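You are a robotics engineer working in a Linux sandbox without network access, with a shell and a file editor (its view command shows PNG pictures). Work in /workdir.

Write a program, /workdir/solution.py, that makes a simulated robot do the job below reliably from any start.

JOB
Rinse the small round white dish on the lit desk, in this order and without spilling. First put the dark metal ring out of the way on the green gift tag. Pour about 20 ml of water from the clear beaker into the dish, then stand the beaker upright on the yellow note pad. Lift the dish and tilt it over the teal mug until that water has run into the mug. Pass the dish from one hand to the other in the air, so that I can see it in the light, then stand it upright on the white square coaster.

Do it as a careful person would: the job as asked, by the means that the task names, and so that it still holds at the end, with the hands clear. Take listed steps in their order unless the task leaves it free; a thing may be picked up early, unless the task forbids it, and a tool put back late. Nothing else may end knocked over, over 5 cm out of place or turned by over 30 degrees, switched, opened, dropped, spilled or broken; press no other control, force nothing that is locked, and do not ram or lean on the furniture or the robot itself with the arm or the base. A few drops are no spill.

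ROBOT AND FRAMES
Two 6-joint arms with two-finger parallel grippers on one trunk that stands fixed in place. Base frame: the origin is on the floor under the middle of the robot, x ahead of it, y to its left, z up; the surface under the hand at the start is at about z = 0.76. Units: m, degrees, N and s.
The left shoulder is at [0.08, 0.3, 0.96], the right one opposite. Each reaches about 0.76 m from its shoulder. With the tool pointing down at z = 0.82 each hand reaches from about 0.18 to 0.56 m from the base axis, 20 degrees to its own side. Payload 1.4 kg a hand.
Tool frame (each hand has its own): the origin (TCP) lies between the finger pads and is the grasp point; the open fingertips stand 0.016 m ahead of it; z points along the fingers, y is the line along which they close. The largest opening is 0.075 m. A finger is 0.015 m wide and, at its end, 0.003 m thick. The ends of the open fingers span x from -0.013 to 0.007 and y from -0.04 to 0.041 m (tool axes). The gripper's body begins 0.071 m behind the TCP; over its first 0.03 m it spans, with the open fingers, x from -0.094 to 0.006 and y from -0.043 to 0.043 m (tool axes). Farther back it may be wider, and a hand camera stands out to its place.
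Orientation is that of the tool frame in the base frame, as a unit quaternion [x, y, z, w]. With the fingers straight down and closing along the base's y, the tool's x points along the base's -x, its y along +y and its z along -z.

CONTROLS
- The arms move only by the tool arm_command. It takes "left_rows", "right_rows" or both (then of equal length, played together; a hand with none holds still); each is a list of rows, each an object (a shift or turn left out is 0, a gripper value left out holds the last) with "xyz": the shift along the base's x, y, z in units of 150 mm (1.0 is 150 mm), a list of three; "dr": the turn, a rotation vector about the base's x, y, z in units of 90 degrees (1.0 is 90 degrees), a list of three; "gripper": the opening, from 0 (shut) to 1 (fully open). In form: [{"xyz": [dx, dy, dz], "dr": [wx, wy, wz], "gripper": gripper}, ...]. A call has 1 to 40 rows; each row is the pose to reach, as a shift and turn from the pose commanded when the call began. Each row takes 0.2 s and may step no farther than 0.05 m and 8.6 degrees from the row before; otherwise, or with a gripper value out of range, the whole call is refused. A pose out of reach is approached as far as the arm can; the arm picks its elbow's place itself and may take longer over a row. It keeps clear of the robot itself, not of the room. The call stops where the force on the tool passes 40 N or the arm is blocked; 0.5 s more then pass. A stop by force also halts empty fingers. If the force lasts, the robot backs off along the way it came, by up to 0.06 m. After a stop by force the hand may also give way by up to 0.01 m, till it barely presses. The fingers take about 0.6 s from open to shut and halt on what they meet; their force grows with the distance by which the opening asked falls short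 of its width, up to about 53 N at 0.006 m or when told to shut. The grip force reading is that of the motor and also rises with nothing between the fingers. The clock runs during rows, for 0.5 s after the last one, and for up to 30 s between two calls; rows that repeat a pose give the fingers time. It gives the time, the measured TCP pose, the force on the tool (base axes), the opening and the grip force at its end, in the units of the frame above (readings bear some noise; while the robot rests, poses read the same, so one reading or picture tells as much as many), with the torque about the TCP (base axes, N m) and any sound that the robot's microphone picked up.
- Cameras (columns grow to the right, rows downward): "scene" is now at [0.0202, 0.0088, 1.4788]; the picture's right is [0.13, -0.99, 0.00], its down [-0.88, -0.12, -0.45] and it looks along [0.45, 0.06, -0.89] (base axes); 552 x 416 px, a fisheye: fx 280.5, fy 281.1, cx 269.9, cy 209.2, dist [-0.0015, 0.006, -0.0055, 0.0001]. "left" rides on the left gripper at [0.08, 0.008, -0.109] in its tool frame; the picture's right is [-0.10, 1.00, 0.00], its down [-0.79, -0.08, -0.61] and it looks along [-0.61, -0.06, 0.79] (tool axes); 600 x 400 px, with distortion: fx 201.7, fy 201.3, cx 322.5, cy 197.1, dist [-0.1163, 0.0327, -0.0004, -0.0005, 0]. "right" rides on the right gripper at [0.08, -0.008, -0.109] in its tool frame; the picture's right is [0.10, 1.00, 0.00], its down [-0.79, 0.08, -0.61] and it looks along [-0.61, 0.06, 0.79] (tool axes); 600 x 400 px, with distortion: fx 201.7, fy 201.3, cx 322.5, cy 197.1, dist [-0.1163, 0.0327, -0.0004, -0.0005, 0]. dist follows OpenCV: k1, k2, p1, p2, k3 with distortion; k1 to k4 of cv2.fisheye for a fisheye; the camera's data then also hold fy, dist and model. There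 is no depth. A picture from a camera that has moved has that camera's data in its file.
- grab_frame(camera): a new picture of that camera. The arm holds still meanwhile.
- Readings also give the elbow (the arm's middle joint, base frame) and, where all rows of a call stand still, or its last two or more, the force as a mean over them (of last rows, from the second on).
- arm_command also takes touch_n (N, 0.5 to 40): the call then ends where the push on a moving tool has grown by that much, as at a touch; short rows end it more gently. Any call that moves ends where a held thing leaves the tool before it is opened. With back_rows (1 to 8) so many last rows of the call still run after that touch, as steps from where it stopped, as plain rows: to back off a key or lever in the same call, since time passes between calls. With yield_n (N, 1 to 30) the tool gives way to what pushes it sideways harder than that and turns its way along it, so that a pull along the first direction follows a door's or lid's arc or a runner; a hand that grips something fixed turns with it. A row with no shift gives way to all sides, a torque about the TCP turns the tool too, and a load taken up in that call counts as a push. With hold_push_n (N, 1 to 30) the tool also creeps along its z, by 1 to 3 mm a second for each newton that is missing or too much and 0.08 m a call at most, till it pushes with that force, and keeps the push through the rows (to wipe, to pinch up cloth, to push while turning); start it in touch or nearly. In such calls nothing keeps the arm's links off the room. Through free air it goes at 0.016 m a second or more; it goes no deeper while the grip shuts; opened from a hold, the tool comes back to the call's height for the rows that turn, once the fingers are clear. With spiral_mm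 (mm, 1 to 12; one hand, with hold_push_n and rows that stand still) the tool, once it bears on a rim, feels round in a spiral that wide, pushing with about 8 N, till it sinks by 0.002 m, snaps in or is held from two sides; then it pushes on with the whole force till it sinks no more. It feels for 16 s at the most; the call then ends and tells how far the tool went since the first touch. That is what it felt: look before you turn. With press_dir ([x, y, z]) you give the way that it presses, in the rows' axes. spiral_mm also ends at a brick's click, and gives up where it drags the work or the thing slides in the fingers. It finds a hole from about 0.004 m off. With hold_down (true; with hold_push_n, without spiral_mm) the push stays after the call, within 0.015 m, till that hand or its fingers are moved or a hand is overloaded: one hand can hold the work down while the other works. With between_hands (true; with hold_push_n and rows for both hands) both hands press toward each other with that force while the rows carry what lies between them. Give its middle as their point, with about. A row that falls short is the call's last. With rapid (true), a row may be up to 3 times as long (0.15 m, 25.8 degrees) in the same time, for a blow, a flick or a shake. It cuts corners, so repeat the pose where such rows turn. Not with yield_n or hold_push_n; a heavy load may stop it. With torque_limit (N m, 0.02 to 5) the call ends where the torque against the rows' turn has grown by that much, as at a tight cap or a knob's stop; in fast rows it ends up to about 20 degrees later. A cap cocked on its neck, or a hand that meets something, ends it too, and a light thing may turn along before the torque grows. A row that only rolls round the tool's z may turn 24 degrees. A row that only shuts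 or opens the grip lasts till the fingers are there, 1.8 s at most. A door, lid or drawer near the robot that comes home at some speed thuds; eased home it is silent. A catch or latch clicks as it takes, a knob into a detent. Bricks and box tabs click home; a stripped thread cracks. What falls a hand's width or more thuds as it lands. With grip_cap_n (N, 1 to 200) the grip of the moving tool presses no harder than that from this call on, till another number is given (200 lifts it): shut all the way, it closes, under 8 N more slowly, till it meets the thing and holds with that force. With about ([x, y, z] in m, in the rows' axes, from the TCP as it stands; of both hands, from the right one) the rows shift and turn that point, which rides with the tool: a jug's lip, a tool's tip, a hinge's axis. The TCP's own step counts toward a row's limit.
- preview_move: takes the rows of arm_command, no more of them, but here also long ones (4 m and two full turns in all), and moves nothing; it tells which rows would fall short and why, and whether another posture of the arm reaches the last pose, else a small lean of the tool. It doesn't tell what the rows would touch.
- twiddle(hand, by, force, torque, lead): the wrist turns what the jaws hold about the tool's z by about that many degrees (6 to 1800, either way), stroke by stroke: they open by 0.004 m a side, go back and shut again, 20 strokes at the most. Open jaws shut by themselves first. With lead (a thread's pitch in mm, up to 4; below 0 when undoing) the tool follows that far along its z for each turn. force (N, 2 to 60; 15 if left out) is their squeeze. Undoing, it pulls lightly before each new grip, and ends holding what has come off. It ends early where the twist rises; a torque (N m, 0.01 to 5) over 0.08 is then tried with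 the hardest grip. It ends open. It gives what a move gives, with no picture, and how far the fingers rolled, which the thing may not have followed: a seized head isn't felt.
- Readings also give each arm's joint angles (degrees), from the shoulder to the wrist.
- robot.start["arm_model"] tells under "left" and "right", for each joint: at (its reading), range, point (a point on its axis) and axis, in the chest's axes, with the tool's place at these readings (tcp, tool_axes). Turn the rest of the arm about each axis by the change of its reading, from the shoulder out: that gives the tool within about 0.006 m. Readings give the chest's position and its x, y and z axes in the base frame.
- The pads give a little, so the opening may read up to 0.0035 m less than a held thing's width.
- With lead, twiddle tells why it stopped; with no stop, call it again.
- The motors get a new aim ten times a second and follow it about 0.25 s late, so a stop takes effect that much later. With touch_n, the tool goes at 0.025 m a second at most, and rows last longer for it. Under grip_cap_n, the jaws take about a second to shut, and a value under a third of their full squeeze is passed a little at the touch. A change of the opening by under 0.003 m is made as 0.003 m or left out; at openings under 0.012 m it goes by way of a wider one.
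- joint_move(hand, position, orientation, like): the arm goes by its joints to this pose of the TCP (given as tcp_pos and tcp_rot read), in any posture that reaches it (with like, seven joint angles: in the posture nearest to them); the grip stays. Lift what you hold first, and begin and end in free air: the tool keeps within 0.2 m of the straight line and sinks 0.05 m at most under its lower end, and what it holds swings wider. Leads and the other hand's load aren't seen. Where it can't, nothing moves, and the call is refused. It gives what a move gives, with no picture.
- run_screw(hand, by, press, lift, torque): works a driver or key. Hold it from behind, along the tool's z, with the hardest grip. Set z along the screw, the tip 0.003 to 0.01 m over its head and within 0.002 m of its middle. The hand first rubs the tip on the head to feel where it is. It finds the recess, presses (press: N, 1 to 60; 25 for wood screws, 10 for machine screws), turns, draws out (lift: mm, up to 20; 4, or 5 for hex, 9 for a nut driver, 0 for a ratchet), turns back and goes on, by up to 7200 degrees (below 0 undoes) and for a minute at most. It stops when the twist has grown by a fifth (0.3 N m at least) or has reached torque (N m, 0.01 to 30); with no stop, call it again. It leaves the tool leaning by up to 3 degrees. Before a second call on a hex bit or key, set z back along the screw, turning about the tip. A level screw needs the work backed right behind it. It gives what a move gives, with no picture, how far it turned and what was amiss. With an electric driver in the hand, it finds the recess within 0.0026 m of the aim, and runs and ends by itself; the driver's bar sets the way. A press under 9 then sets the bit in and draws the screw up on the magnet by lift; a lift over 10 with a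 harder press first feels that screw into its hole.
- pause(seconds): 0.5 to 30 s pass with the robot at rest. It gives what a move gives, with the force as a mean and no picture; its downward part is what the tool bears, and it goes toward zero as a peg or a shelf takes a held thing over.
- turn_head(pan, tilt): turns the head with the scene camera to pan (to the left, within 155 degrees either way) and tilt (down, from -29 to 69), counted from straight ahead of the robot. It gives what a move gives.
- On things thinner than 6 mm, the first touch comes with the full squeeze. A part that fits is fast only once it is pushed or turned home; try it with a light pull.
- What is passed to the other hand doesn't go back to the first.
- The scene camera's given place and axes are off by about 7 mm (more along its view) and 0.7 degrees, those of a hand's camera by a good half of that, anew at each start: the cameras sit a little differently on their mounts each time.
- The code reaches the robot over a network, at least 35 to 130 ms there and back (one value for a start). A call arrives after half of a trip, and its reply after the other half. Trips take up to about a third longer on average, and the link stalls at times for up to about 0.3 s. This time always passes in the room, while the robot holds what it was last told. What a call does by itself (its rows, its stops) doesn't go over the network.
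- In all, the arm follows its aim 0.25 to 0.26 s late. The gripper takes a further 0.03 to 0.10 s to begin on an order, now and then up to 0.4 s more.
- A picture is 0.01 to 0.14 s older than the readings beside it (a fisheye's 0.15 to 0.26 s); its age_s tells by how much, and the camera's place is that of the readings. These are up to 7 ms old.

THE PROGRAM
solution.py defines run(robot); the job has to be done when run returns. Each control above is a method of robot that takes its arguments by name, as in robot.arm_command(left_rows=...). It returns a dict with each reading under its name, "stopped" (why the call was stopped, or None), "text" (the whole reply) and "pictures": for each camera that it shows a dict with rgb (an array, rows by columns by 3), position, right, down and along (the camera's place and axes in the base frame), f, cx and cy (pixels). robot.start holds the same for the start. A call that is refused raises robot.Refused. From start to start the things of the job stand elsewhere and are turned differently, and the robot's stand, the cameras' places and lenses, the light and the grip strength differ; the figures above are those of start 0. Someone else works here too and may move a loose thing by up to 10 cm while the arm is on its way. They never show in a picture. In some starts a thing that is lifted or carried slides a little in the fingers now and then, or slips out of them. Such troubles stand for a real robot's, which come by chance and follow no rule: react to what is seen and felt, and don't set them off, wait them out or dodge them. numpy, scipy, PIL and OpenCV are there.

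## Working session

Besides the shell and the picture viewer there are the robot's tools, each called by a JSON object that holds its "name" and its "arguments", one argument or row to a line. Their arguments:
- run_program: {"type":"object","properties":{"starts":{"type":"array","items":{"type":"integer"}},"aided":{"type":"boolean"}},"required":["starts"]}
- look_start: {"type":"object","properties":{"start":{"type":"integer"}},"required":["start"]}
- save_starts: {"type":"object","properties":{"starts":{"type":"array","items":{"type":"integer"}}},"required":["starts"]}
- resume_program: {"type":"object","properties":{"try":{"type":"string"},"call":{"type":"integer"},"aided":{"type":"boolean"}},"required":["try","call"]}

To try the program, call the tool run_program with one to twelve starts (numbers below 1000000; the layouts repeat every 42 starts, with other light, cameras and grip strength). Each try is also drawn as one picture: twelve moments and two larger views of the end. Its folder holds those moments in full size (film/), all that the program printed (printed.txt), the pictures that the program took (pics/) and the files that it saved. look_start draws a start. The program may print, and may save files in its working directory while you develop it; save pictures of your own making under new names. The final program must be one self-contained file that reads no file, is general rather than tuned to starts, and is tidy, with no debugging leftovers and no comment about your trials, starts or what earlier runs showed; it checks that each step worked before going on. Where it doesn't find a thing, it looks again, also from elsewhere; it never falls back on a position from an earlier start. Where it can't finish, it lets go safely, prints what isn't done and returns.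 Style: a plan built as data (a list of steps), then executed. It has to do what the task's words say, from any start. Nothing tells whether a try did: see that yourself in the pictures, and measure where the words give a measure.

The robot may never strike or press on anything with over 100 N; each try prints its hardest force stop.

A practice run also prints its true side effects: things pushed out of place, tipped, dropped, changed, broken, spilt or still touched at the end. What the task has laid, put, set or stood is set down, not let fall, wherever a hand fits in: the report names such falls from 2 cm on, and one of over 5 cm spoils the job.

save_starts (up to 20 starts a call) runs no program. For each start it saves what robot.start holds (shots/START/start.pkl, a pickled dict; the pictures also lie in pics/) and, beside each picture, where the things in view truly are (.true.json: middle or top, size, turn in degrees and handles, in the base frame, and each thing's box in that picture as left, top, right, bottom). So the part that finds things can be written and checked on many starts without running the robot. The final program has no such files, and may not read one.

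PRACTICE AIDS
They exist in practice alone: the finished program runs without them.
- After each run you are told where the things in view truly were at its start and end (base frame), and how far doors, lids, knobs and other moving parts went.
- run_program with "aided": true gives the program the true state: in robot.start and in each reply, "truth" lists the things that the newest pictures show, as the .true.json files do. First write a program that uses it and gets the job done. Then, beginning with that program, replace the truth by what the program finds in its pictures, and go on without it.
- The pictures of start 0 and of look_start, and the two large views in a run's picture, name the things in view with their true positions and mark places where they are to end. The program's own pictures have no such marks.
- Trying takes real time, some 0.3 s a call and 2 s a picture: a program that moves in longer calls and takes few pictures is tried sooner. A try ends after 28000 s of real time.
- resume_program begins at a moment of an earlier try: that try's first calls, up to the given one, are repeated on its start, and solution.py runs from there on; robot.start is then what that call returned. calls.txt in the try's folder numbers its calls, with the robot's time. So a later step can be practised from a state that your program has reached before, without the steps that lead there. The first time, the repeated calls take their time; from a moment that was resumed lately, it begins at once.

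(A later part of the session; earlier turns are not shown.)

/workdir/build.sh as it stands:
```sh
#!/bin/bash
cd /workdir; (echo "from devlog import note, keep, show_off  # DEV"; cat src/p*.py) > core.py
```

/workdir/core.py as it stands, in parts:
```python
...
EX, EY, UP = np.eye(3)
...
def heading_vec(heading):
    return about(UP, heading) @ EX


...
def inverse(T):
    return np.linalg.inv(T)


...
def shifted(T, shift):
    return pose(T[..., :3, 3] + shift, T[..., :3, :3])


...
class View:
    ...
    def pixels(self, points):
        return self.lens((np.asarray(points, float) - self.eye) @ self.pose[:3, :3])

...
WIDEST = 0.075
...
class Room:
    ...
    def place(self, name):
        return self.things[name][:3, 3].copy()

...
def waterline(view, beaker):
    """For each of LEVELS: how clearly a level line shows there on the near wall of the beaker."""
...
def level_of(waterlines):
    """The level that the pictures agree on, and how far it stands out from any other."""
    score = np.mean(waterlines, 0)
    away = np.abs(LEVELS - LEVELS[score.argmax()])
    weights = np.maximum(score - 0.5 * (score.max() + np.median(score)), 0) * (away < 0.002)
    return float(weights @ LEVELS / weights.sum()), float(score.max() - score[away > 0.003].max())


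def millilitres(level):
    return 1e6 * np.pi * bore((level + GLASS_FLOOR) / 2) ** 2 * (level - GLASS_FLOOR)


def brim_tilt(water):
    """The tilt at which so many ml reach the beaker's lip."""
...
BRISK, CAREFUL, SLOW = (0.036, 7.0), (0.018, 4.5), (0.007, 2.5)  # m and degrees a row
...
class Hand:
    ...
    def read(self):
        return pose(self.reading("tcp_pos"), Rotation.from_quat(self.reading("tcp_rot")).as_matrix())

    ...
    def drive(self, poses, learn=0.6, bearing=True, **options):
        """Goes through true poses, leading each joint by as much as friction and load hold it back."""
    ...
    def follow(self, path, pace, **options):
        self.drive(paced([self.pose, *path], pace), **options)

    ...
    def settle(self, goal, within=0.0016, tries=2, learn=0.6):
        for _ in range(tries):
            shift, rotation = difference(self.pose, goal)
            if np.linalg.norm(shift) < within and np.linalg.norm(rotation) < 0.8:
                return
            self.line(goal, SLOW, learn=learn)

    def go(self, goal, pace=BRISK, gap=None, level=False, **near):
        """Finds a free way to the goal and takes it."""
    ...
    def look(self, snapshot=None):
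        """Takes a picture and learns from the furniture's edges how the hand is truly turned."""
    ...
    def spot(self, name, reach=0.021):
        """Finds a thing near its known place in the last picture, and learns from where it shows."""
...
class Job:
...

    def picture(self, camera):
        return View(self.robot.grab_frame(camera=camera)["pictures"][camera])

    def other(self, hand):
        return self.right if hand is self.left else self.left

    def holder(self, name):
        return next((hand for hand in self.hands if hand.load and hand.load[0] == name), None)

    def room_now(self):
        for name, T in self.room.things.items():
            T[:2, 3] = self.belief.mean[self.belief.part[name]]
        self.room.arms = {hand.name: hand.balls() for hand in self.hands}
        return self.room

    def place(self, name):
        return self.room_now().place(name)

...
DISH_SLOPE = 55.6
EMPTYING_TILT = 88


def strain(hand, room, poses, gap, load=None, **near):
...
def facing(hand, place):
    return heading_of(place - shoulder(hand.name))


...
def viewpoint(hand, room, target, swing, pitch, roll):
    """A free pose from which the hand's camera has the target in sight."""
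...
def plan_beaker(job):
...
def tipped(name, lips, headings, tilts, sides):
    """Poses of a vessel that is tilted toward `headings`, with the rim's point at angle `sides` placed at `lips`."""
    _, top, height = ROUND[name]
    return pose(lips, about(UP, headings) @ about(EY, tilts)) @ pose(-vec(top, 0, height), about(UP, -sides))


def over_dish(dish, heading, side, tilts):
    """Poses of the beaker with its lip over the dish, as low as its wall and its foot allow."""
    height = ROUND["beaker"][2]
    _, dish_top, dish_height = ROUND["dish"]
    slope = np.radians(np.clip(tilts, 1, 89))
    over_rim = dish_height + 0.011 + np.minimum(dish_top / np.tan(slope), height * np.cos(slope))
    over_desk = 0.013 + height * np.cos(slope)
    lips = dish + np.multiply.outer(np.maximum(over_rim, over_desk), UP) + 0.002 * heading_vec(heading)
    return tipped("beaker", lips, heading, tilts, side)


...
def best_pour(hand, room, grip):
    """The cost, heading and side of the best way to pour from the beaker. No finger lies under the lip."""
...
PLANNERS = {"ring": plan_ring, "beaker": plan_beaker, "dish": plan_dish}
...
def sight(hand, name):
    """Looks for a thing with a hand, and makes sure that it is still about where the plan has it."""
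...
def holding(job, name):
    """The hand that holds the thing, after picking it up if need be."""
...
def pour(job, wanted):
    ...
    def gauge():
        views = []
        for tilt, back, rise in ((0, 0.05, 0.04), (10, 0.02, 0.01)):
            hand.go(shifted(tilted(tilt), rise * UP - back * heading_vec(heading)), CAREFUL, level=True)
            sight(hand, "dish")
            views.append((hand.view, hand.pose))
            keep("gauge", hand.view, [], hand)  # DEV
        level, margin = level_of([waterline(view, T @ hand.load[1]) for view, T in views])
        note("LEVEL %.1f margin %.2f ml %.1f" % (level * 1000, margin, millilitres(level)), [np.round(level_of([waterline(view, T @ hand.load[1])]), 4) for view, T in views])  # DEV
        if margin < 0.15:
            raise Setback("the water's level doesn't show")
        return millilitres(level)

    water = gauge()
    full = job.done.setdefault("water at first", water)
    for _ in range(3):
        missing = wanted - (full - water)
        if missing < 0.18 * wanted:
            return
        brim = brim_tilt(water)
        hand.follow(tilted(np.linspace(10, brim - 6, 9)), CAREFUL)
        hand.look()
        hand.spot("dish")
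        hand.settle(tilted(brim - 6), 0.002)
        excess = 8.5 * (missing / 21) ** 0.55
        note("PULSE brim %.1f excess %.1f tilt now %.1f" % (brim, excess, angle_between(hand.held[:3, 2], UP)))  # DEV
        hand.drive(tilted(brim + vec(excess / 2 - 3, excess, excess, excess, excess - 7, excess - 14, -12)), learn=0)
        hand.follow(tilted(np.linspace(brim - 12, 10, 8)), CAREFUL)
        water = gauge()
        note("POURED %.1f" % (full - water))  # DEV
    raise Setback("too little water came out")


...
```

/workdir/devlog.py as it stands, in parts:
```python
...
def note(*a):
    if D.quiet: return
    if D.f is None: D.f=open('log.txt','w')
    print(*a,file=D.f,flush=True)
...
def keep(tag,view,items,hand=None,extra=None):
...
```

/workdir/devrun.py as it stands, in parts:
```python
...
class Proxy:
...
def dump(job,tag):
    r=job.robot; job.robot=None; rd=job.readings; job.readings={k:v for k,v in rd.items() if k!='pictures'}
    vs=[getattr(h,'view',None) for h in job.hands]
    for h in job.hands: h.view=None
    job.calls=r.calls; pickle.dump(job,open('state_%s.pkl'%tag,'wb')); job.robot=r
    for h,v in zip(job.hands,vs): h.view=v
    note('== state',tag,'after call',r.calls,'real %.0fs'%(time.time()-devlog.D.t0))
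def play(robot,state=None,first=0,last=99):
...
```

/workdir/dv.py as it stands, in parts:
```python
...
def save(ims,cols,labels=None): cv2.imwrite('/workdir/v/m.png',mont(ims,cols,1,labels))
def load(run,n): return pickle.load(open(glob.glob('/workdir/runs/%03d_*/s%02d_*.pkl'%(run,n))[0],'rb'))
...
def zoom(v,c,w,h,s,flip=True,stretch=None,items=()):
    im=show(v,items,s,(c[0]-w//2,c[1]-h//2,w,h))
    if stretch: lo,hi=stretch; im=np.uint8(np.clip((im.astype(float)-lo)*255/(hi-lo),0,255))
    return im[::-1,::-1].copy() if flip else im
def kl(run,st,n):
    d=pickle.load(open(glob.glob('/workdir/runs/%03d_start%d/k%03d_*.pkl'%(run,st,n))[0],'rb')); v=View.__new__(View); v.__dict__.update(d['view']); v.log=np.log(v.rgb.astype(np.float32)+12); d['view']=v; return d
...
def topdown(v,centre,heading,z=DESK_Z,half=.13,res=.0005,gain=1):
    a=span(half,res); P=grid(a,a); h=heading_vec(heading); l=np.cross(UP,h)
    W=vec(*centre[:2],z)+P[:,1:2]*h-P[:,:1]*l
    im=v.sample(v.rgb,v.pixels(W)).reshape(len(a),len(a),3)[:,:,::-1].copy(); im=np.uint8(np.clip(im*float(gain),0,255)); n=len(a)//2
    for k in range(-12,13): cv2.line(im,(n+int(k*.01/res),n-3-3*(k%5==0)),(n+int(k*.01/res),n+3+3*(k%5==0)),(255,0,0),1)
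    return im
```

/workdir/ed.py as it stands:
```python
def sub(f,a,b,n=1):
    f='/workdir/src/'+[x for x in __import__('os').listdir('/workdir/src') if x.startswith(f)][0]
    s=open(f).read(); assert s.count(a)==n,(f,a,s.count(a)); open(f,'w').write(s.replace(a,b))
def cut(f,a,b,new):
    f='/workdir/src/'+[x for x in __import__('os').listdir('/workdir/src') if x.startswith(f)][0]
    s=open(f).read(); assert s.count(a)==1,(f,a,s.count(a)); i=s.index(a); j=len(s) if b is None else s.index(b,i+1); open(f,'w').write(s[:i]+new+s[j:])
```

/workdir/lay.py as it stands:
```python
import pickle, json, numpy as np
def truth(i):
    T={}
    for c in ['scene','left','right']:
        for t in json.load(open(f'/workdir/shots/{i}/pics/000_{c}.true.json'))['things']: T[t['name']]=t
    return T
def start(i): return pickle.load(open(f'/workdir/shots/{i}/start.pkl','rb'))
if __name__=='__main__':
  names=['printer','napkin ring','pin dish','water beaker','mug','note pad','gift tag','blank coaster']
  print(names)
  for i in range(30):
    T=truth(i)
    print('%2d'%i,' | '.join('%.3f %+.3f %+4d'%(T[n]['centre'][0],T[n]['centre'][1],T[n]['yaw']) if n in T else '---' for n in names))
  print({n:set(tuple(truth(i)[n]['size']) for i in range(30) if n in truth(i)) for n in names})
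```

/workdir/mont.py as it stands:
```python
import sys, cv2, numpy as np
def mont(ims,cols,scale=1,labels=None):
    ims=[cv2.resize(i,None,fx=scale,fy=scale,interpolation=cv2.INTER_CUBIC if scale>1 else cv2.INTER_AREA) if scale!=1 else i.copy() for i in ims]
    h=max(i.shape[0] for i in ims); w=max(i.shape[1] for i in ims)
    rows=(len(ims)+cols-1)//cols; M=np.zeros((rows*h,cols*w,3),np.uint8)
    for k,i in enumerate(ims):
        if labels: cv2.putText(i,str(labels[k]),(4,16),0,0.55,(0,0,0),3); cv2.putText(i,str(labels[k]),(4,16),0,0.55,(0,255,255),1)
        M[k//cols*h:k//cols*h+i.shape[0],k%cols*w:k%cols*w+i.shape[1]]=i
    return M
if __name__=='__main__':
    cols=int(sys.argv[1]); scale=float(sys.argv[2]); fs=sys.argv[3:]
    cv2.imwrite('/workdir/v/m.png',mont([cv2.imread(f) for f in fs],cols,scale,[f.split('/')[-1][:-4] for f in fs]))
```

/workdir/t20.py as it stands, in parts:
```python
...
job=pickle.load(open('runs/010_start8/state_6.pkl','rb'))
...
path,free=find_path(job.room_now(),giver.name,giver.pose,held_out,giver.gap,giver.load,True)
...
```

View /workdir/v/m.png

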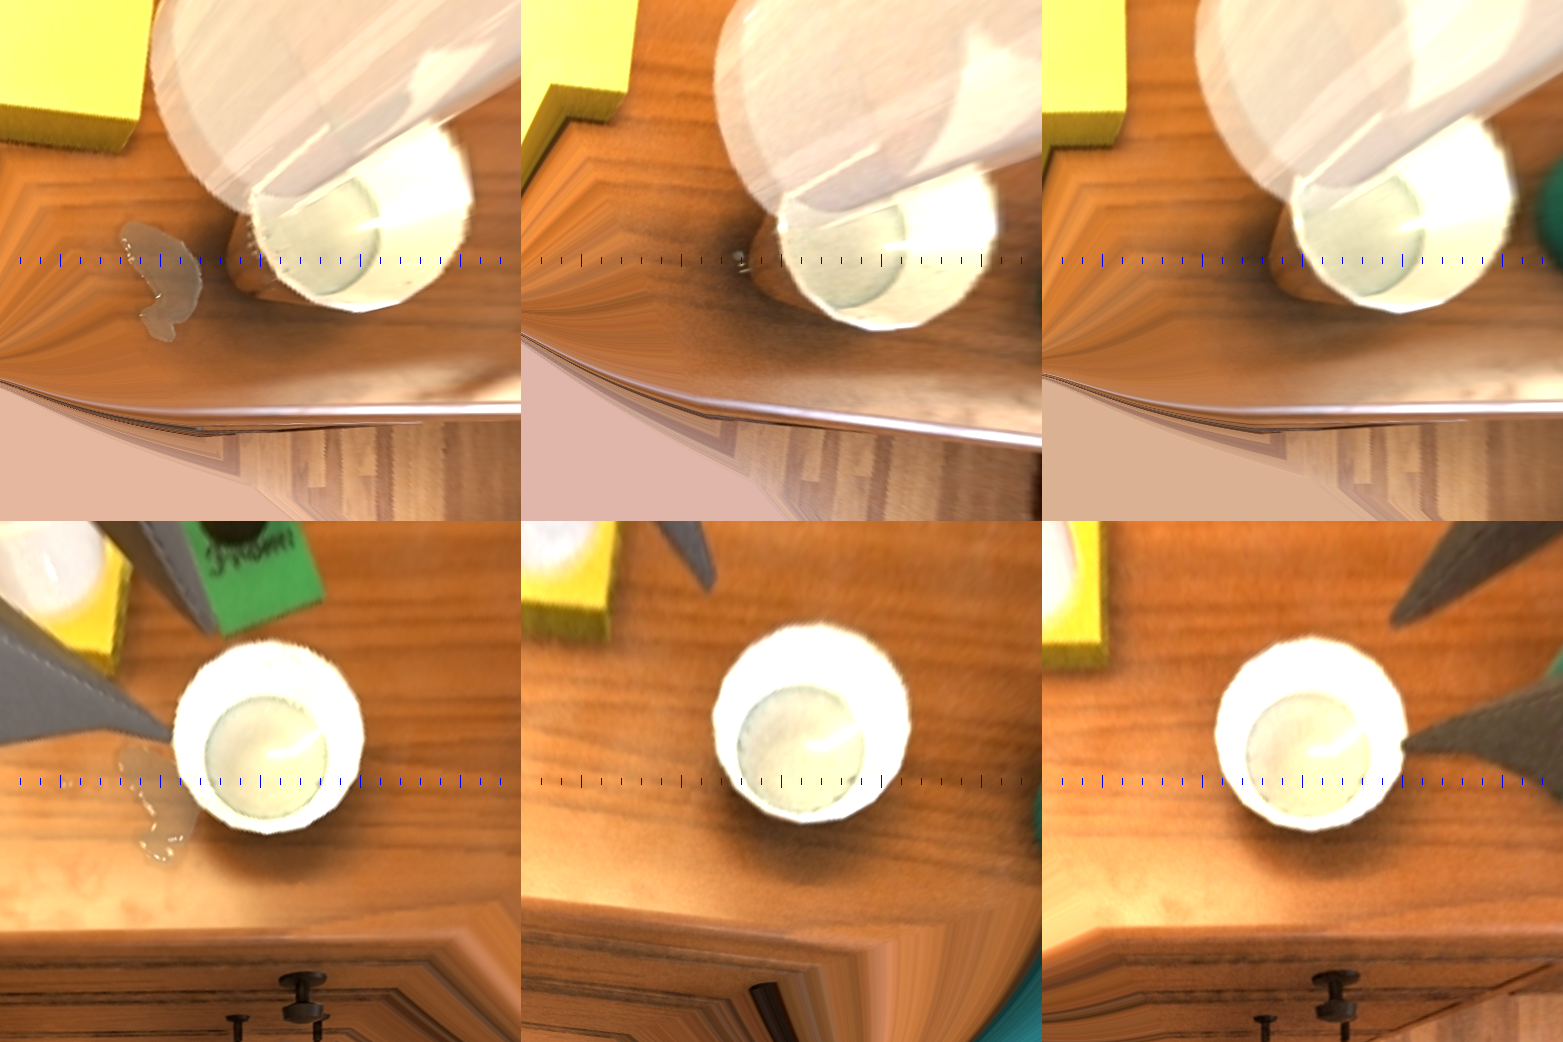

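```bash
cd /workdir && python -c "
from dv import *
ims=[];lab=[]
for r,sl in ((7,slice(4,11,2)),(8,slice(4,11,2)),(9,slice(0,5))):
  for f in sorted(glob.glob('runs/%03d_start2/k*watch.pkl'%r))[sl][:4]:
    d=kl(r,2,int(f.split('/k')[1][:3])); v=d['view']; ims.append(zoom(v,v.pixels(d['hand']['things']['dish'][:3,3]+.02*UP+.02*EY),130,100,3)); lab.append('%d %.1f'%(r,d['extra'] or 0))
save(ims,4,lab)"
```

```text
(no output)
```

View /workdir/v/m.png

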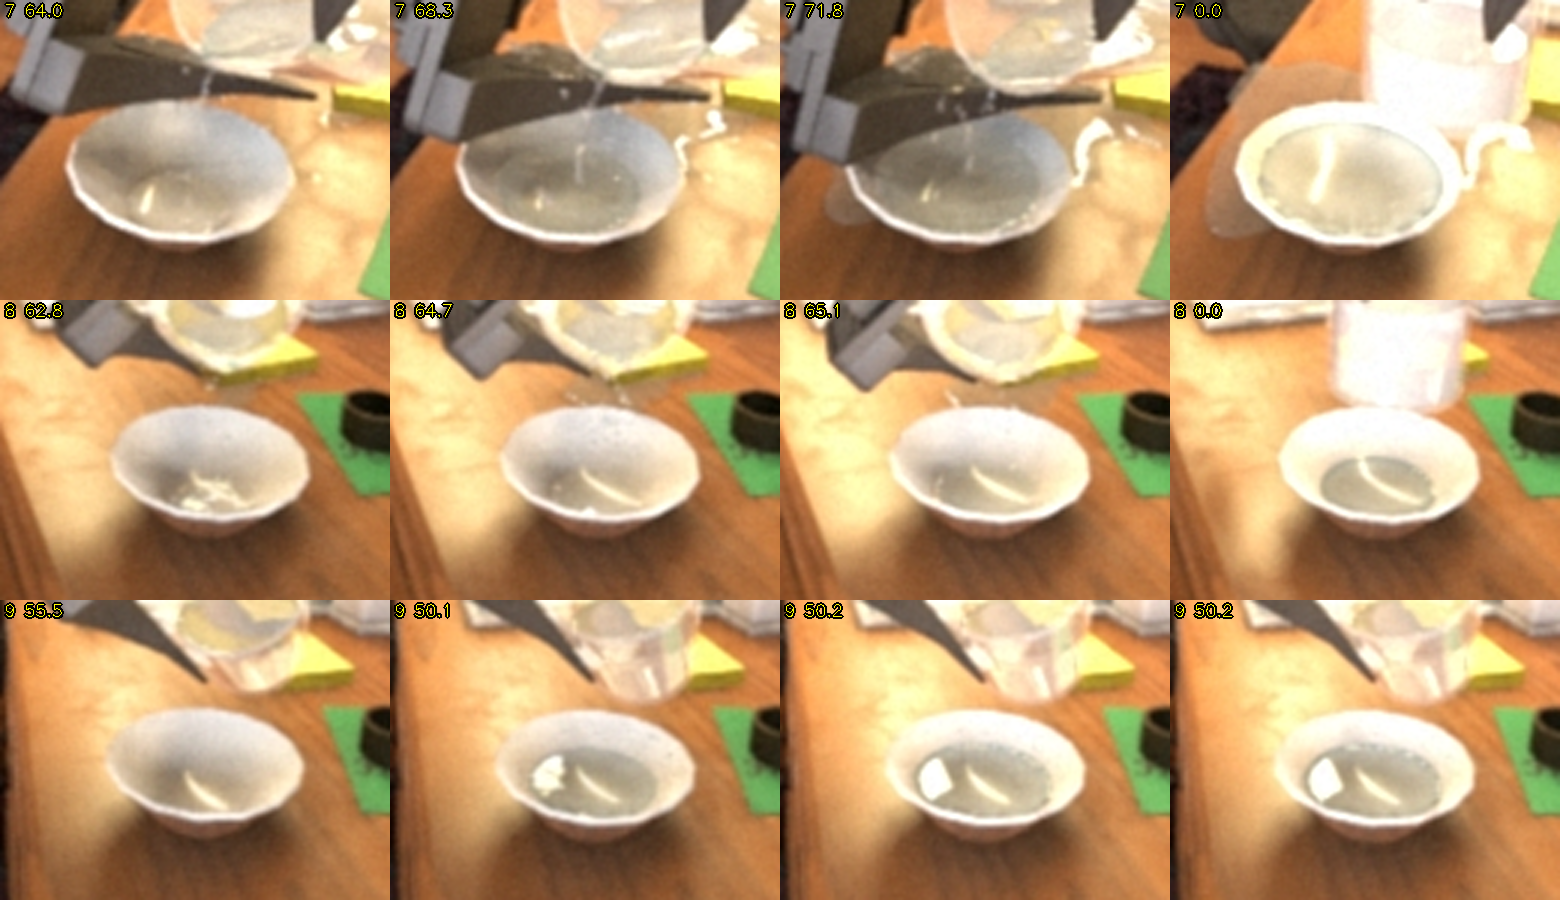

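```bash
cd /workdir && python - <<'E'
from ed import *
sub('p8','+ 0.002 * heading_vec(heading)','+ LIP_AHEAD * heading_vec(heading)')
sub('p8','EMPTYING_TILT = 88\n','EMPTYING_TILT = 88\nLIP_AHEAD = 0.012\n')
sub('p9','''    water = gauge()
    full =''','''    water = gauge()
    job.dump("gauged")  # DEV
    full =''')
sub('p7','''    def picture(self, camera):''','''    def dump(self, tag):  # DEV
        __import__("devrun").dump(self, tag)  # DEV

    def picture(self, camera):''')
E
./build.sh; grep "== state" runs/010_start3/log.txt | head -5; cat > solution.py <<'E'
import sys; sys.path.insert(0,'/workdir')
from devrun import *
def run(robot): play(robot,'/workdir/runs/010_start3/state_3.pkl',4,4)
E
```

```text
== state 0 after call 5 real 7s
== state 1 after call 12 real 18s
== state 2 after call 19 real 33s
== state 3 after call 41 real 66s
== state 4 after call 66 real 131s
```

{"name": "resume_program", "arguments": {
  "try": "010_start3",
  "call": 41
}}

```text
start 3: the program ran to its end; ended at 121 s after 25 calls; force stops 0; side effects: beaker is still touched; picture: runs/013_start3/film.png
truly, at the start (base frame, m): napkin ring middle [0.42, -0.02, 0.773], turned -90.0 degrees; gift tag middle [0.548, -0.009, 0.761], turned -70.0 degrees; water beaker middle [0.42, 0.12, 0.815], turned -90.0 degrees; pin dish middle [0.42, -0.02, 0.773], turned -90.0 degrees; note pad middle [0.515, 0.085, 0.766], turned 83.0 degrees; mug middle [0.401, -0.215, 0.807], turned -176.0 degrees; blank coaster middle [0.655, -0.022, 0.762], turned -179.0 degrees; copy paper stack middle [0.537, 0.31, 0.776], turned -90.0 degrees; desk light switch middle [0.588, -0.208, 0.866], slid to 0.012 (shut 0.0, open 0.012); bookplate middle [0.5, -0.45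, 0.761], turned -94.0 degrees; printer test page button middle [0.63, 0.415, 0.912], slid to -0.0 (shut 0.0, open 0.002); printer power button middle [0.63, 0.445, 0.912], slid to -0.0 (shut 0.0, open 0.002); desk top drawer middle [0.547, 0.173, 0.663], slid to 0.0 (shut 0.0, open 0.368); printer middle [0.611, 0.31, 0.834], turned -90.0 degrees; stapler head middle [0.468, -0.59, 0.808], turned to -0.0 degrees (shut 0.0, open 12.0); stapler middle [0.47, -0.59, 0.78], turned -90.0 degrees
truly, at the end (base frame, m): napkin ring middle [0.553, -0.006, 0.77], turned -87.0 degrees; gift tag middle [0.548, -0.009, 0.761], turned -70.0 degrees; water beaker middle [0.426, -0.076, 0.868], turned -91.0 degrees; pin dish middle [0.42, -0.02, 0.773], turned -91.0 degrees; note pad middle [0.515, 0.085, 0.766], turned 83.0 degrees; mug middle [0.401, -0.215, 0.807], turned -176.0 degrees; blank coaster middle [0.655, -0.022, 0.762], turned -179.0 degrees; desk light switch middle [0.588, -0.208, 0.866], slid to 0.012 (shut 0.0, open 0.012); copy paper stack middle [0.537, 0.31, 0.776], turned -90.0 degrees; desk top drawer middle [0.547, 0.173, 0.663], slid to 0.0 (shut 0.0, open 0.368); folded glasses middle [0.43, 0.61, 0.781], turned -140.0 degrees; printer test page button middle [0.63, 0.415, 0.912], slid to -0.0 (shut 0.0, open 0.002); printer power button middle [0.63, 0.445, 0.912], slid to -0.0 (shut 0.0, open 0.002)
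truly, parts that move: desk light switch slides from 0 (shut) to 12 (open) mm: 12 at the start, 12 to 12 on the way, 12 at the end; printer test page button slides from 0 (shut) to 2 (open) mm: -0 at the start, -0 to -0 on the way, -0 at the end; printer power button slides from 0 (shut) to 2 (open) mm: -0 at the start, -0 to -0 on the way, -0 at the end; desk top drawer slides from 0 (shut) to 368 (open) mm: 0 at the start, 0 to 0 on the way, 0 at the end; stapler head turns from 0 (shut) to 12 (open) degrees: -0 at the start, -0 to -0 on the way, -0 at the end; hole punch lever turns from 0 (shut) to 32 (open) degrees: -0 at the start, -0 to -0 on the way, -0 at the end; desk middle drawer slides from 0 (shut) to 368 (open) mm: 0 at the start, 0 to 0 on the way, 0 at the end; printer toner lid turns from 0 (shut) to 80 (open) degrees: -0 at the start, -0 to -0 on the way, -0 at the end
```

```bash
cd /workdir && cat > t23.py <<'E'
from dv import *
import sys,re
ims=[];lab=[]
for a in sys.argv[1:]:
    r,st=map(int,a.split(':')); dr='runs/%03d_start%d/'%(r,st)
    job=pickle.load(open(dr+'state_4.pkl','rb')); D=job.place('dish'); log=open(dr+'log.txt').read()
    m=re.findall(r'pour plan \S+ (\S+)',log); hd=facing(job.holder('beaker'),D)+(float(m[-1]) if m else -50)
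    n=int(sorted(glob.glob(dr+'k*_gauge.pkl'))[-2].split('/k')[1][:3]); v=kl(r,st,n)['view']
    ims.append(zoom(v,v.pixels(D-.02*heading_vec(hd)),190,130,2)); lab.append(a+' '+' '.join(re.findall(r'POURED (\S+)',log))+' of '+re.findall(r' ml (\S+)',log)[0])
save(ims,min(len(ims),4),lab)
E
grep -E "LEVEL|PULSE|POURED|SETB|== state|pour plan" runs/013_start3/log.txt; python t23.py 10:3 13:3
```

```text
pour plan 0.34 60.0 -50.00000000000001
LEVEL 52.9 margin 0.26 ml 148.7 [array([0.0531, 0.0224]), array([0.0529, 0.2472])]
== state gauged after call 56 real 82s
PULSE brim 60.5 excess 8.3 tilt now 54.7
LEVEL 46.7 margin 0.59 ml 129.1 [array([0.0469, 0.3948]), array([0.0465, 0.4491])]
POURED 19.6
== state 4 after call 66 real 144s
```

View /workdir/v/m.png

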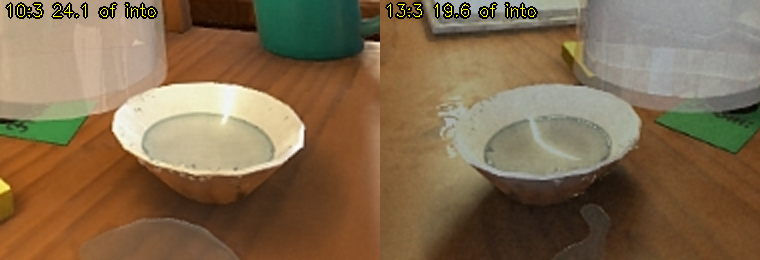

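```bash
cd /workdir && grep "plan beaker" runs/013_start3/log.txt runs/010_start3/log.txt | cut -d: -f2; ls runs/013_start3 | grep jpg | tr '\n' ' '; python -c "
from dv import *
job=pickle.load(open('runs/013_start3/state_4.pkl','rb')); D=job.place('dish'); hd=facing(job.right,D)+60; print(hd)
ns=[int(f.split('/k')[1][:3]) for f in sorted(glob.glob('runs/013_start3/k*_gauge.pkl'))]
ims=[topdown(kl(13,3,n)['view'],D,hd,gain=1.6) for n in ns[-2:]]+[zoom(kl(13,3,n)['view'],kl(13,3,n)['view'].pixels(D),170,170,3,stretch=(0,170)) for n in (ns[0],ns[2])]
save(ims,2)"
```

```text
plan beaker left 28 0.055 2.22 0.30 0.75 -0.025740891160847212
plan beaker left 28 0.065 1.43 0.08 0.75 -0.025740891160847212
plan beaker left 33 0.055 2.46 0.06 0.75 -5.025740891160847
plan beaker left 33 0.065 1.95 0.03 0.75 -5.025740891160847
plan beaker left 38 0.055 4.27 0.03 0.75 -15.025740891160847
plan beaker left 38 0.065 2.41 0.03 0.79 -15.025740891160847
plan beaker right 28 0.055 1.88 0.67 0.60 49.43465178651596
plan beaker right 28 0.065 1.11 0.50 0.40 49.43465178651596
plan beaker right 33 0.055 2.21 0.47 0.36 49.43465178651596
plan beaker right 33 0.065 1.71 0.40 0.34 49.43465178651596
plan beaker right 38 0.055 4.11 0.35 0.34 49.43465178651596
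plan beaker right 38 0.065 2.28 0.09 0.31 49.43465178651596
plan beaker left 28 0.055 2.22 0.30 0.75 -0.025740891160847212
plan beaker left 28 0.065 1.43 0.08 0.75 -0.025740891160847212
plan beaker left 33 0.055 2.46 0.06 0.75 -5.025740891160847
plan beaker left 33 0.065 1.95 0.03 0.75 -5.025740891160847
plan beaker left 38 0.055 4.27 0.03 0.75 -15.025740891160847
plan beaker left 38 0.065 2.41 0.03 0.75 -15.025740891160847
plan beaker right 28 0.055 1.88 0.67 0.71 49.43465178651596
plan beaker right 28 0.065 1.11 0.50 0.67 49.43465178651596
plan beaker right 33 0.055 2.21 0.47 0.63 49.43465178651596
plan beaker right 33 0.065 1.71 0.40 0.61 49.43465178651596
plan beaker right 38 0.055 4.11 0.35 0.59 49.43465178651596
plan beaker right 38 0.065 2.28 0.09 0.47 49.43465178651596
k001_scene.jpg k002_right_beaker.jpg k003_right_beaker.jpg k004_right_held.jpg k005_scene.jpg k006_right_held.jpg k007_right_dish.jpg k008_gauge.jpg k009_right_held.jpg k010_right_dish.jpg k011_gauge.jpg k012_right_held.jpg k013_right_dish.jpg k014_right_held.jpg k015_right_dish.jpg k016_gauge.jpg k017_right_held.jpg k018_right_dish.jpg k019_gauge.jpg 98.38325248903534
```

View /workdir/v/m.png

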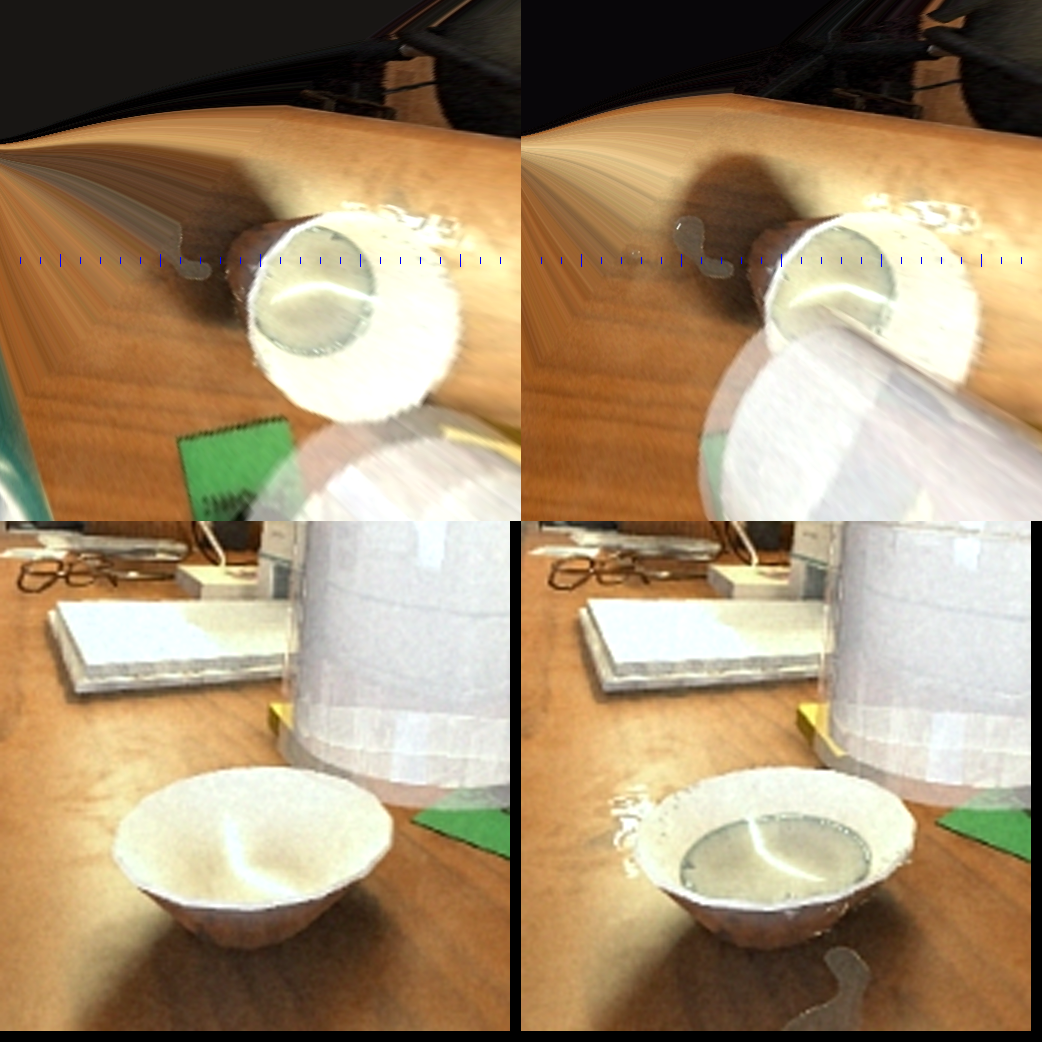

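```bash
cd /workdir && cat > pexp.py <<'E'
import pickle, numpy as np, core, devrun, cv2
from core import *
from devlog import note, keep
from dv import topdown
def tilter(job,hand,heading,side,ahead,rim=.011,desk=.013):
    def tilted(tilts,ah=None):
        tilts=np.asarray(tilts,float); ah=np.broadcast_to(ahead if ah is None else ah,tilts.shape); slope=np.radians(np.clip(tilts,1,89))
        z=np.maximum(.027+rim+np.minimum((.0415+ah)/np.tan(slope),.11*np.cos(slope)),desk+.11*np.cos(slope))
        return tipped('beaker',job.place('dish')+np.multiply.outer(z,UP)+np.multiply.outer(ah,heading_vec(heading)),heading,tilts,side)@inverse(hand.load[1])
    return tilted
def gauge(job,hand,tilted,heading):
    views=[]
    for tilt,back,rise in ((0,.05,.04),(10,.02,.01)):
        hand.go(shifted(tilted(tilt),rise*UP-back*heading_vec(heading)),CAREFUL,level=True); sight(hand,'dish'); views.append((hand.view,hand.pose)); keep('gauge',hand.view,[],hand)
    level,margin=level_of([waterline(v,T@hand.load[1]) for v,T in views]); note('LEVEL %.1f margin %.2f ml %.1f'%(level*1000,margin,millilitres(level))); return millilitres(level)
def prepare(robot,state,name='left'):
    job=pickle.load(open(state,'rb')); job.robot=devrun.Proxy(robot,job.calls)
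    def only(job):
        hs=job.hands; job.hands=[h for h in hs if h.name==name]; now=job.room_now; job.room_now=lambda: job.room
        try: return plan_beaker(job)
        finally: job.hands=hs; del job.room_now
    PLANNERS['beaker']=only
    hand=holding(job,'beaker'); cost,heading,side=best_pour(hand,job.room_now(),inverse(hand.load[1]))
    job.x=heading,side,gauge(job,hand,tilter(job,hand,heading,side,0),heading); devrun.dump(job,'gauged'); return job
def load(robot,state):
    job=pickle.load(open(state,'rb')); job.robot=devrun.Proxy(robot,job.calls); return job
def trial(job,profile,ahead,aheads=None,rim=.011,desk=.013,**opt):
    hand=job.holder('beaker'); heading,side,water=job.x; tilted=tilter(job,hand,heading,side,ahead,rim,desk); brim=brim_tilt(water)
    hand.follow(tilted(np.linspace(10,brim-6,9)),CAREFUL); hand.look(); hand.spot('dish'); hand.settle(tilted(brim-6),.002)
    hand.drive(tilted(brim+np.array(profile,float),aheads),learn=0,**opt)
    hand.follow(tilted(np.linspace(brim+profile[-1],10,8)),CAREFUL)
    w=gauge(job,hand,tilted,heading); note('POURED %.1f'%(water-w)); g=hand.view
    hand.go(shifted(tilted(0),.06*UP-.16*heading_vec(heading)),CAREFUL,level=True)
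    o=job.other(hand); D=job.place('dish'); o.go(viewpoint(o,job.room_now(),D+.03*UP,0,72,0),gap=WIDEST); o.look(); o.spot('dish')
    k=[150/np.median(v.rgb[150:300,200:400,0]) for v in (o.view,)]
    from dv import zoom
    v=kl_last(); a=topdown(o.view,D,heading,gain=k[0],half=.11); b=topdown(g,D,heading,half=.11)
    im=np.hstack([a,b]); cv2.putText(im,'%.1f of %.0f ahead %s %s'%(water-w,water,ahead,np.round(profile,1).tolist()),(5,15),0,.45,(255,255,255),1); cv2.imwrite('top.png',im)
def kl_last(): return None
E
cat > solution.py <<'E'
import sys; sys.path.insert(0,'/workdir')
from pexp import *
def run(robot):
    job=prepare(robot,'/workdir/runs/010_start3/state_3.pkl')
    trial(job,[0,5,5.9,6.8,7.7,8.6,9.5,10.4,2.5,-5.5,-12],0.0)
E
```

```text
(no output)
```

{"name": "resume_program", "arguments": {
  "try": "010_start3",
  "call": 41
}}

```text
start 3: the program ran to its end; ended at 124 s after 27 calls; force stops 0; side effects: beaker is still touched; picture: runs/014_start3/film.png
truly, at the start (base frame, m): napkin ring middle [0.42, -0.02, 0.773], turned -90.0 degrees; gift tag middle [0.548, -0.009, 0.761], turned -70.0 degrees; water beaker middle [0.42, 0.12, 0.815], turned -90.0 degrees; pin dish middle [0.42, -0.02, 0.773], turned -90.0 degrees; note pad middle [0.515, 0.085, 0.766], turned 83.0 degrees; mug middle [0.401, -0.215, 0.807], turned -176.0 degrees; blank coaster middle [0.655, -0.022, 0.762], turned -179.0 degrees; copy paper stack middle [0.537, 0.31, 0.776], turned -90.0 degrees; desk light switch middle [0.588, -0.208, 0.866], slid to 0.012 (shut 0.0, open 0.012); bookplate middle [0.5, -0.45, 0.761], turned -94.0 degrees; printer test page button middle [0.63, 0.415, 0.912], slid to -0.0 (shut 0.0, open 0.002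); printer power button middle [0.63, 0.445, 0.912], slid to -0.0 (shut 0.0, open 0.002); desk top drawer middle [0.547, 0.173, 0.663], slid to 0.0 (shut 0.0, open 0.368); printer middle [0.611, 0.31, 0.834], turned -90.0 degrees; stapler head middle [0.468, -0.59, 0.808], turned to -0.0 degrees (shut 0.0, open 12.0); stapler middle [0.47, -0.59, 0.78], turned -90.0 degrees
truly, at the end (base frame, m): napkin ring middle [0.553, -0.006, 0.77], turned -87.0 degrees; gift tag middle [0.548, -0.009, 0.761], turned -70.0 degrees; water beaker middle [0.424, 0.178, 0.913], turned -130.0 degrees; pin dish middle [0.42, -0.02, 0.773], turned -91.0 degrees; note pad middle [0.515, 0.085, 0.766], turned 83.0 degrees; mug middle [0.401, -0.215, 0.807], turned -176.0 degrees; blank coaster middle [0.655, -0.022, 0.762], turned -179.0 degrees; copy paper stack middle [0.537, 0.31, 0.776], turned -90.0 degrees; desk light switch middle [0.588, -0.208, 0.866], slid to 0.012 (shut 0.0, open 0.012); desk top drawer middle [0.547, 0.173, 0.663], slid to 0.0 (shut 0.0, open 0.368); printer middle [0.611, 0.31, 0.834], turned -90.0 degrees; printer toner lid middle [0.758, 0.31, 0.914], turned to -0.0 degrees (shut 0.0, open 80.0); desk middle drawer middle [0.543, 0.173, 0.502], slid to 0.0 (shut 0.0, open 0.368); card case middle [0.62, 0.24, 1.311], turned -90.0 degrees; coiled cable middle [0.638, 0.078, 1.303]; packing tape roll middle [0.58, 0.315, 1.317], turned -90.0 degrees
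truly, parts that move: desk light switch slides from 0 (shut) to 12 (open) mm: 12 at the start, 12 to 12 on the way, 12 at the end; printer test page button slides from 0 (shut) to 2 (open) mm: -0 at the start, -0 to -0 on the way, -0 at the end; printer power button slides from 0 (shut) to 2 (open) mm: -0 at the start, -0 to -0 on the way, -0 at the end; desk top drawer slides from 0 (shut) to 368 (open) mm: 0 at the start, 0 to 0 on the way, 0 at the end; stapler head turns from 0 (shut) to 12 (open) degrees: -0 at the start, -0 to -0 on the way, -0 at the end; computer power button slides from 0 (shut) to 2 (open) mm: -0 at the start, -0 to -0 on the way, -0 at the end; hole punch lever turns from 0 (shut) to 32 (open) degrees: -0 at the start, -0 to -0 on the way, -0 at the end; desk middle drawer slides from 0 (shut) to 368 (open) mm: 0 at the start, 0 to 0 on the way, 0 at the end
```

```bash
cd /workdir && grep -E "LEVEL|PULSE|POURED|SETB|== state|pour plan" runs/014_start3/log.txt
```

```text
LEVEL 52.4 margin 0.81 ml 147.1
== state gauged after call 55 real 23s
LEVEL 41.4 margin 0.78 ml 112.7
POURED 34.4
```

View /workdir/runs/014_start3/top.png

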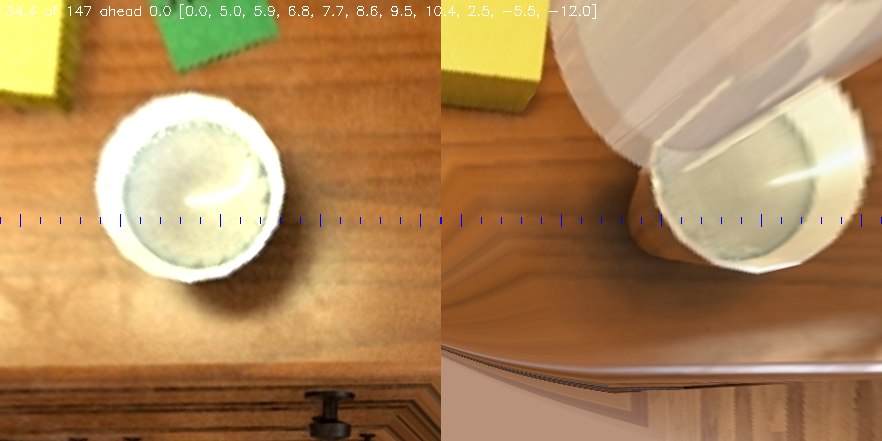

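```bash
cd /workdir && cat > solution.py <<'E'
import sys; sys.path.insert(0,'/workdir')
from pexp import *
def run(robot):
    job=load(robot,'/workdir/runs/014_start3/state_gauged.pkl')
    trial(job,[-1,3.2,4.1,5,5.9,6.8,-1.2,-9,-12],0.0)
E
```

```text
(no output)
```

{"name": "resume_program", "arguments": {
  "try": "014_start3",
  "call": 55
}}

```text
start 3: the program ran to its end; ended at 124 s after 13 calls; force stops 0; side effects: beaker is still touched; picture: runs/015_start3/film.png
truly, at the start (base frame, m): napkin ring middle [0.42, -0.02, 0.773], turned -90.0 degrees; gift tag middle [0.548, -0.009, 0.761], turned -70.0 degrees; water beaker middle [0.42, 0.12, 0.815], turned -90.0 degrees; pin dish middle [0.42, -0.02, 0.773], turned -90.0 degrees; note pad middle [0.515, 0.085, 0.766], turned 83.0 degrees; mug middle [0.401, -0.215, 0.807], turned -176.0 degrees; blank coaster middle [0.655, -0.022, 0.762], turned -179.0 degrees; copy paper stack middle [0.537, 0.31, 0.776], turned -90.0 degrees; desk light switch middle [0.588, -0.208, 0.866], slid to 0.012 (shut 0.0, open 0.012); bookplate middle [0.5, -0.45, 0.761], turned -94.0 degrees; printer test page button middle [0.63, 0.415, 0.912], slid to -0.0 (shut 0.0, open 0.002); printer power button middle [0.63, 0.445, 0.912], slid to -0.0 (shut 0.0, open 0.002); desk top drawer middle [0.547, 0.173, 0.663], slid to 0.0 (shut 0.0, open 0.368); printer middle [0.611, 0.31, 0.834], turned -90.0 degrees; stapler head middle [0.468, -0.59, 0.808], turned to -0.0 degrees (shut 0.0, open 12.0); stapler middle [0.47, -0.59, 0.78], turned -90.0 degrees
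truly, at the end (base frame, m): napkin ring middle [0.553, -0.006, 0.77], turned -87.0 degrees; gift tag middle [0.548, -0.009, 0.761], turned -70.0 degrees; water beaker middle [0.424, 0.179, 0.914], turned -131.0 degrees; pin dish middle [0.42, -0.02, 0.773], turned -91.0 degrees; note pad middle [0.515, 0.085, 0.766], turned 83.0 degrees; mug middle [0.401, -0.215, 0.807], turned -176.0 degrees; blank coaster middle [0.655, -0.022, 0.762], turned -179.0 degrees; copy paper stack middle [0.537, 0.31, 0.776], turned -90.0 degrees; desk light switch middle [0.588, -0.208, 0.866], slid to 0.012 (shut 0.0, open 0.012); desk top drawer middle [0.547, 0.173, 0.663], slid to 0.0 (shut 0.0, open 0.368); printer middle [0.611, 0.31, 0.834], turned -90.0 degrees; printer toner lid middle [0.758, 0.31, 0.914], turned to -0.0 degrees (shut 0.0, open 80.0); desk middle drawer middle [0.543, 0.173, 0.502], slid to 0.0 (shut 0.0, open 0.368); card case middle [0.62, 0.24, 1.311], turned -90.0 degrees; packing tape roll middle [0.58, 0.315, 1.317], turned -90.0 degrees; coiled cable middle [0.638, 0.078, 1.303]
truly, parts that move: desk light switch slides from 0 (shut) to 12 (open) mm: 12 at the start, 12 to 12 on the way, 12 at the end; printer test page button slides from 0 (shut) to 2 (open) mm: -0 at the start, -0 to -0 on the way, -0 at the end; printer power button slides from 0 (shut) to 2 (open) mm: -0 at the start, -0 to -0 on the way, -0 at the end; desk top drawer slides from 0 (shut) to 368 (open) mm: 0 at the start, 0 to 0 on the way, 0 at the end; stapler head turns from 0 (shut) to 12 (open) degrees: -0 at the start, -0 to -0 on the way, -0 at the end; computer power button slides from 0 (shut) to 2 (open) mm: -0 at the start, -0 to -0 on the way, -0 at the end;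 hole punch lever turns from 0 (shut) to 32 (open) degrees: -0 at the start, -0 to -0 on the way, -0 at the end; desk middle drawer slides from 0 (shut) to 368 (open) mm: 0 at the start, 0 to 0 on the way, 0 at the end
```

```bash
cd /workdir && ls runs | tail -2; grep -E "LEVEL|PULSE|POURED|SETB|== state|pour plan" runs/015_start3/log.txt; head -3 runs/014_start3/calls.txt; tail -3 runs/014_start3/calls.txt
```

```text
014_start3
015_start3
LEVEL 47.6 margin 0.82 ml 131.9
POURED 15.2
1 2.6 s arm_command
2 5.2 s arm_command
3 6.5 s turn_head
66 120.6 s arm_command
67 124.2 s arm_command
68 124.3 s grab_frame
```

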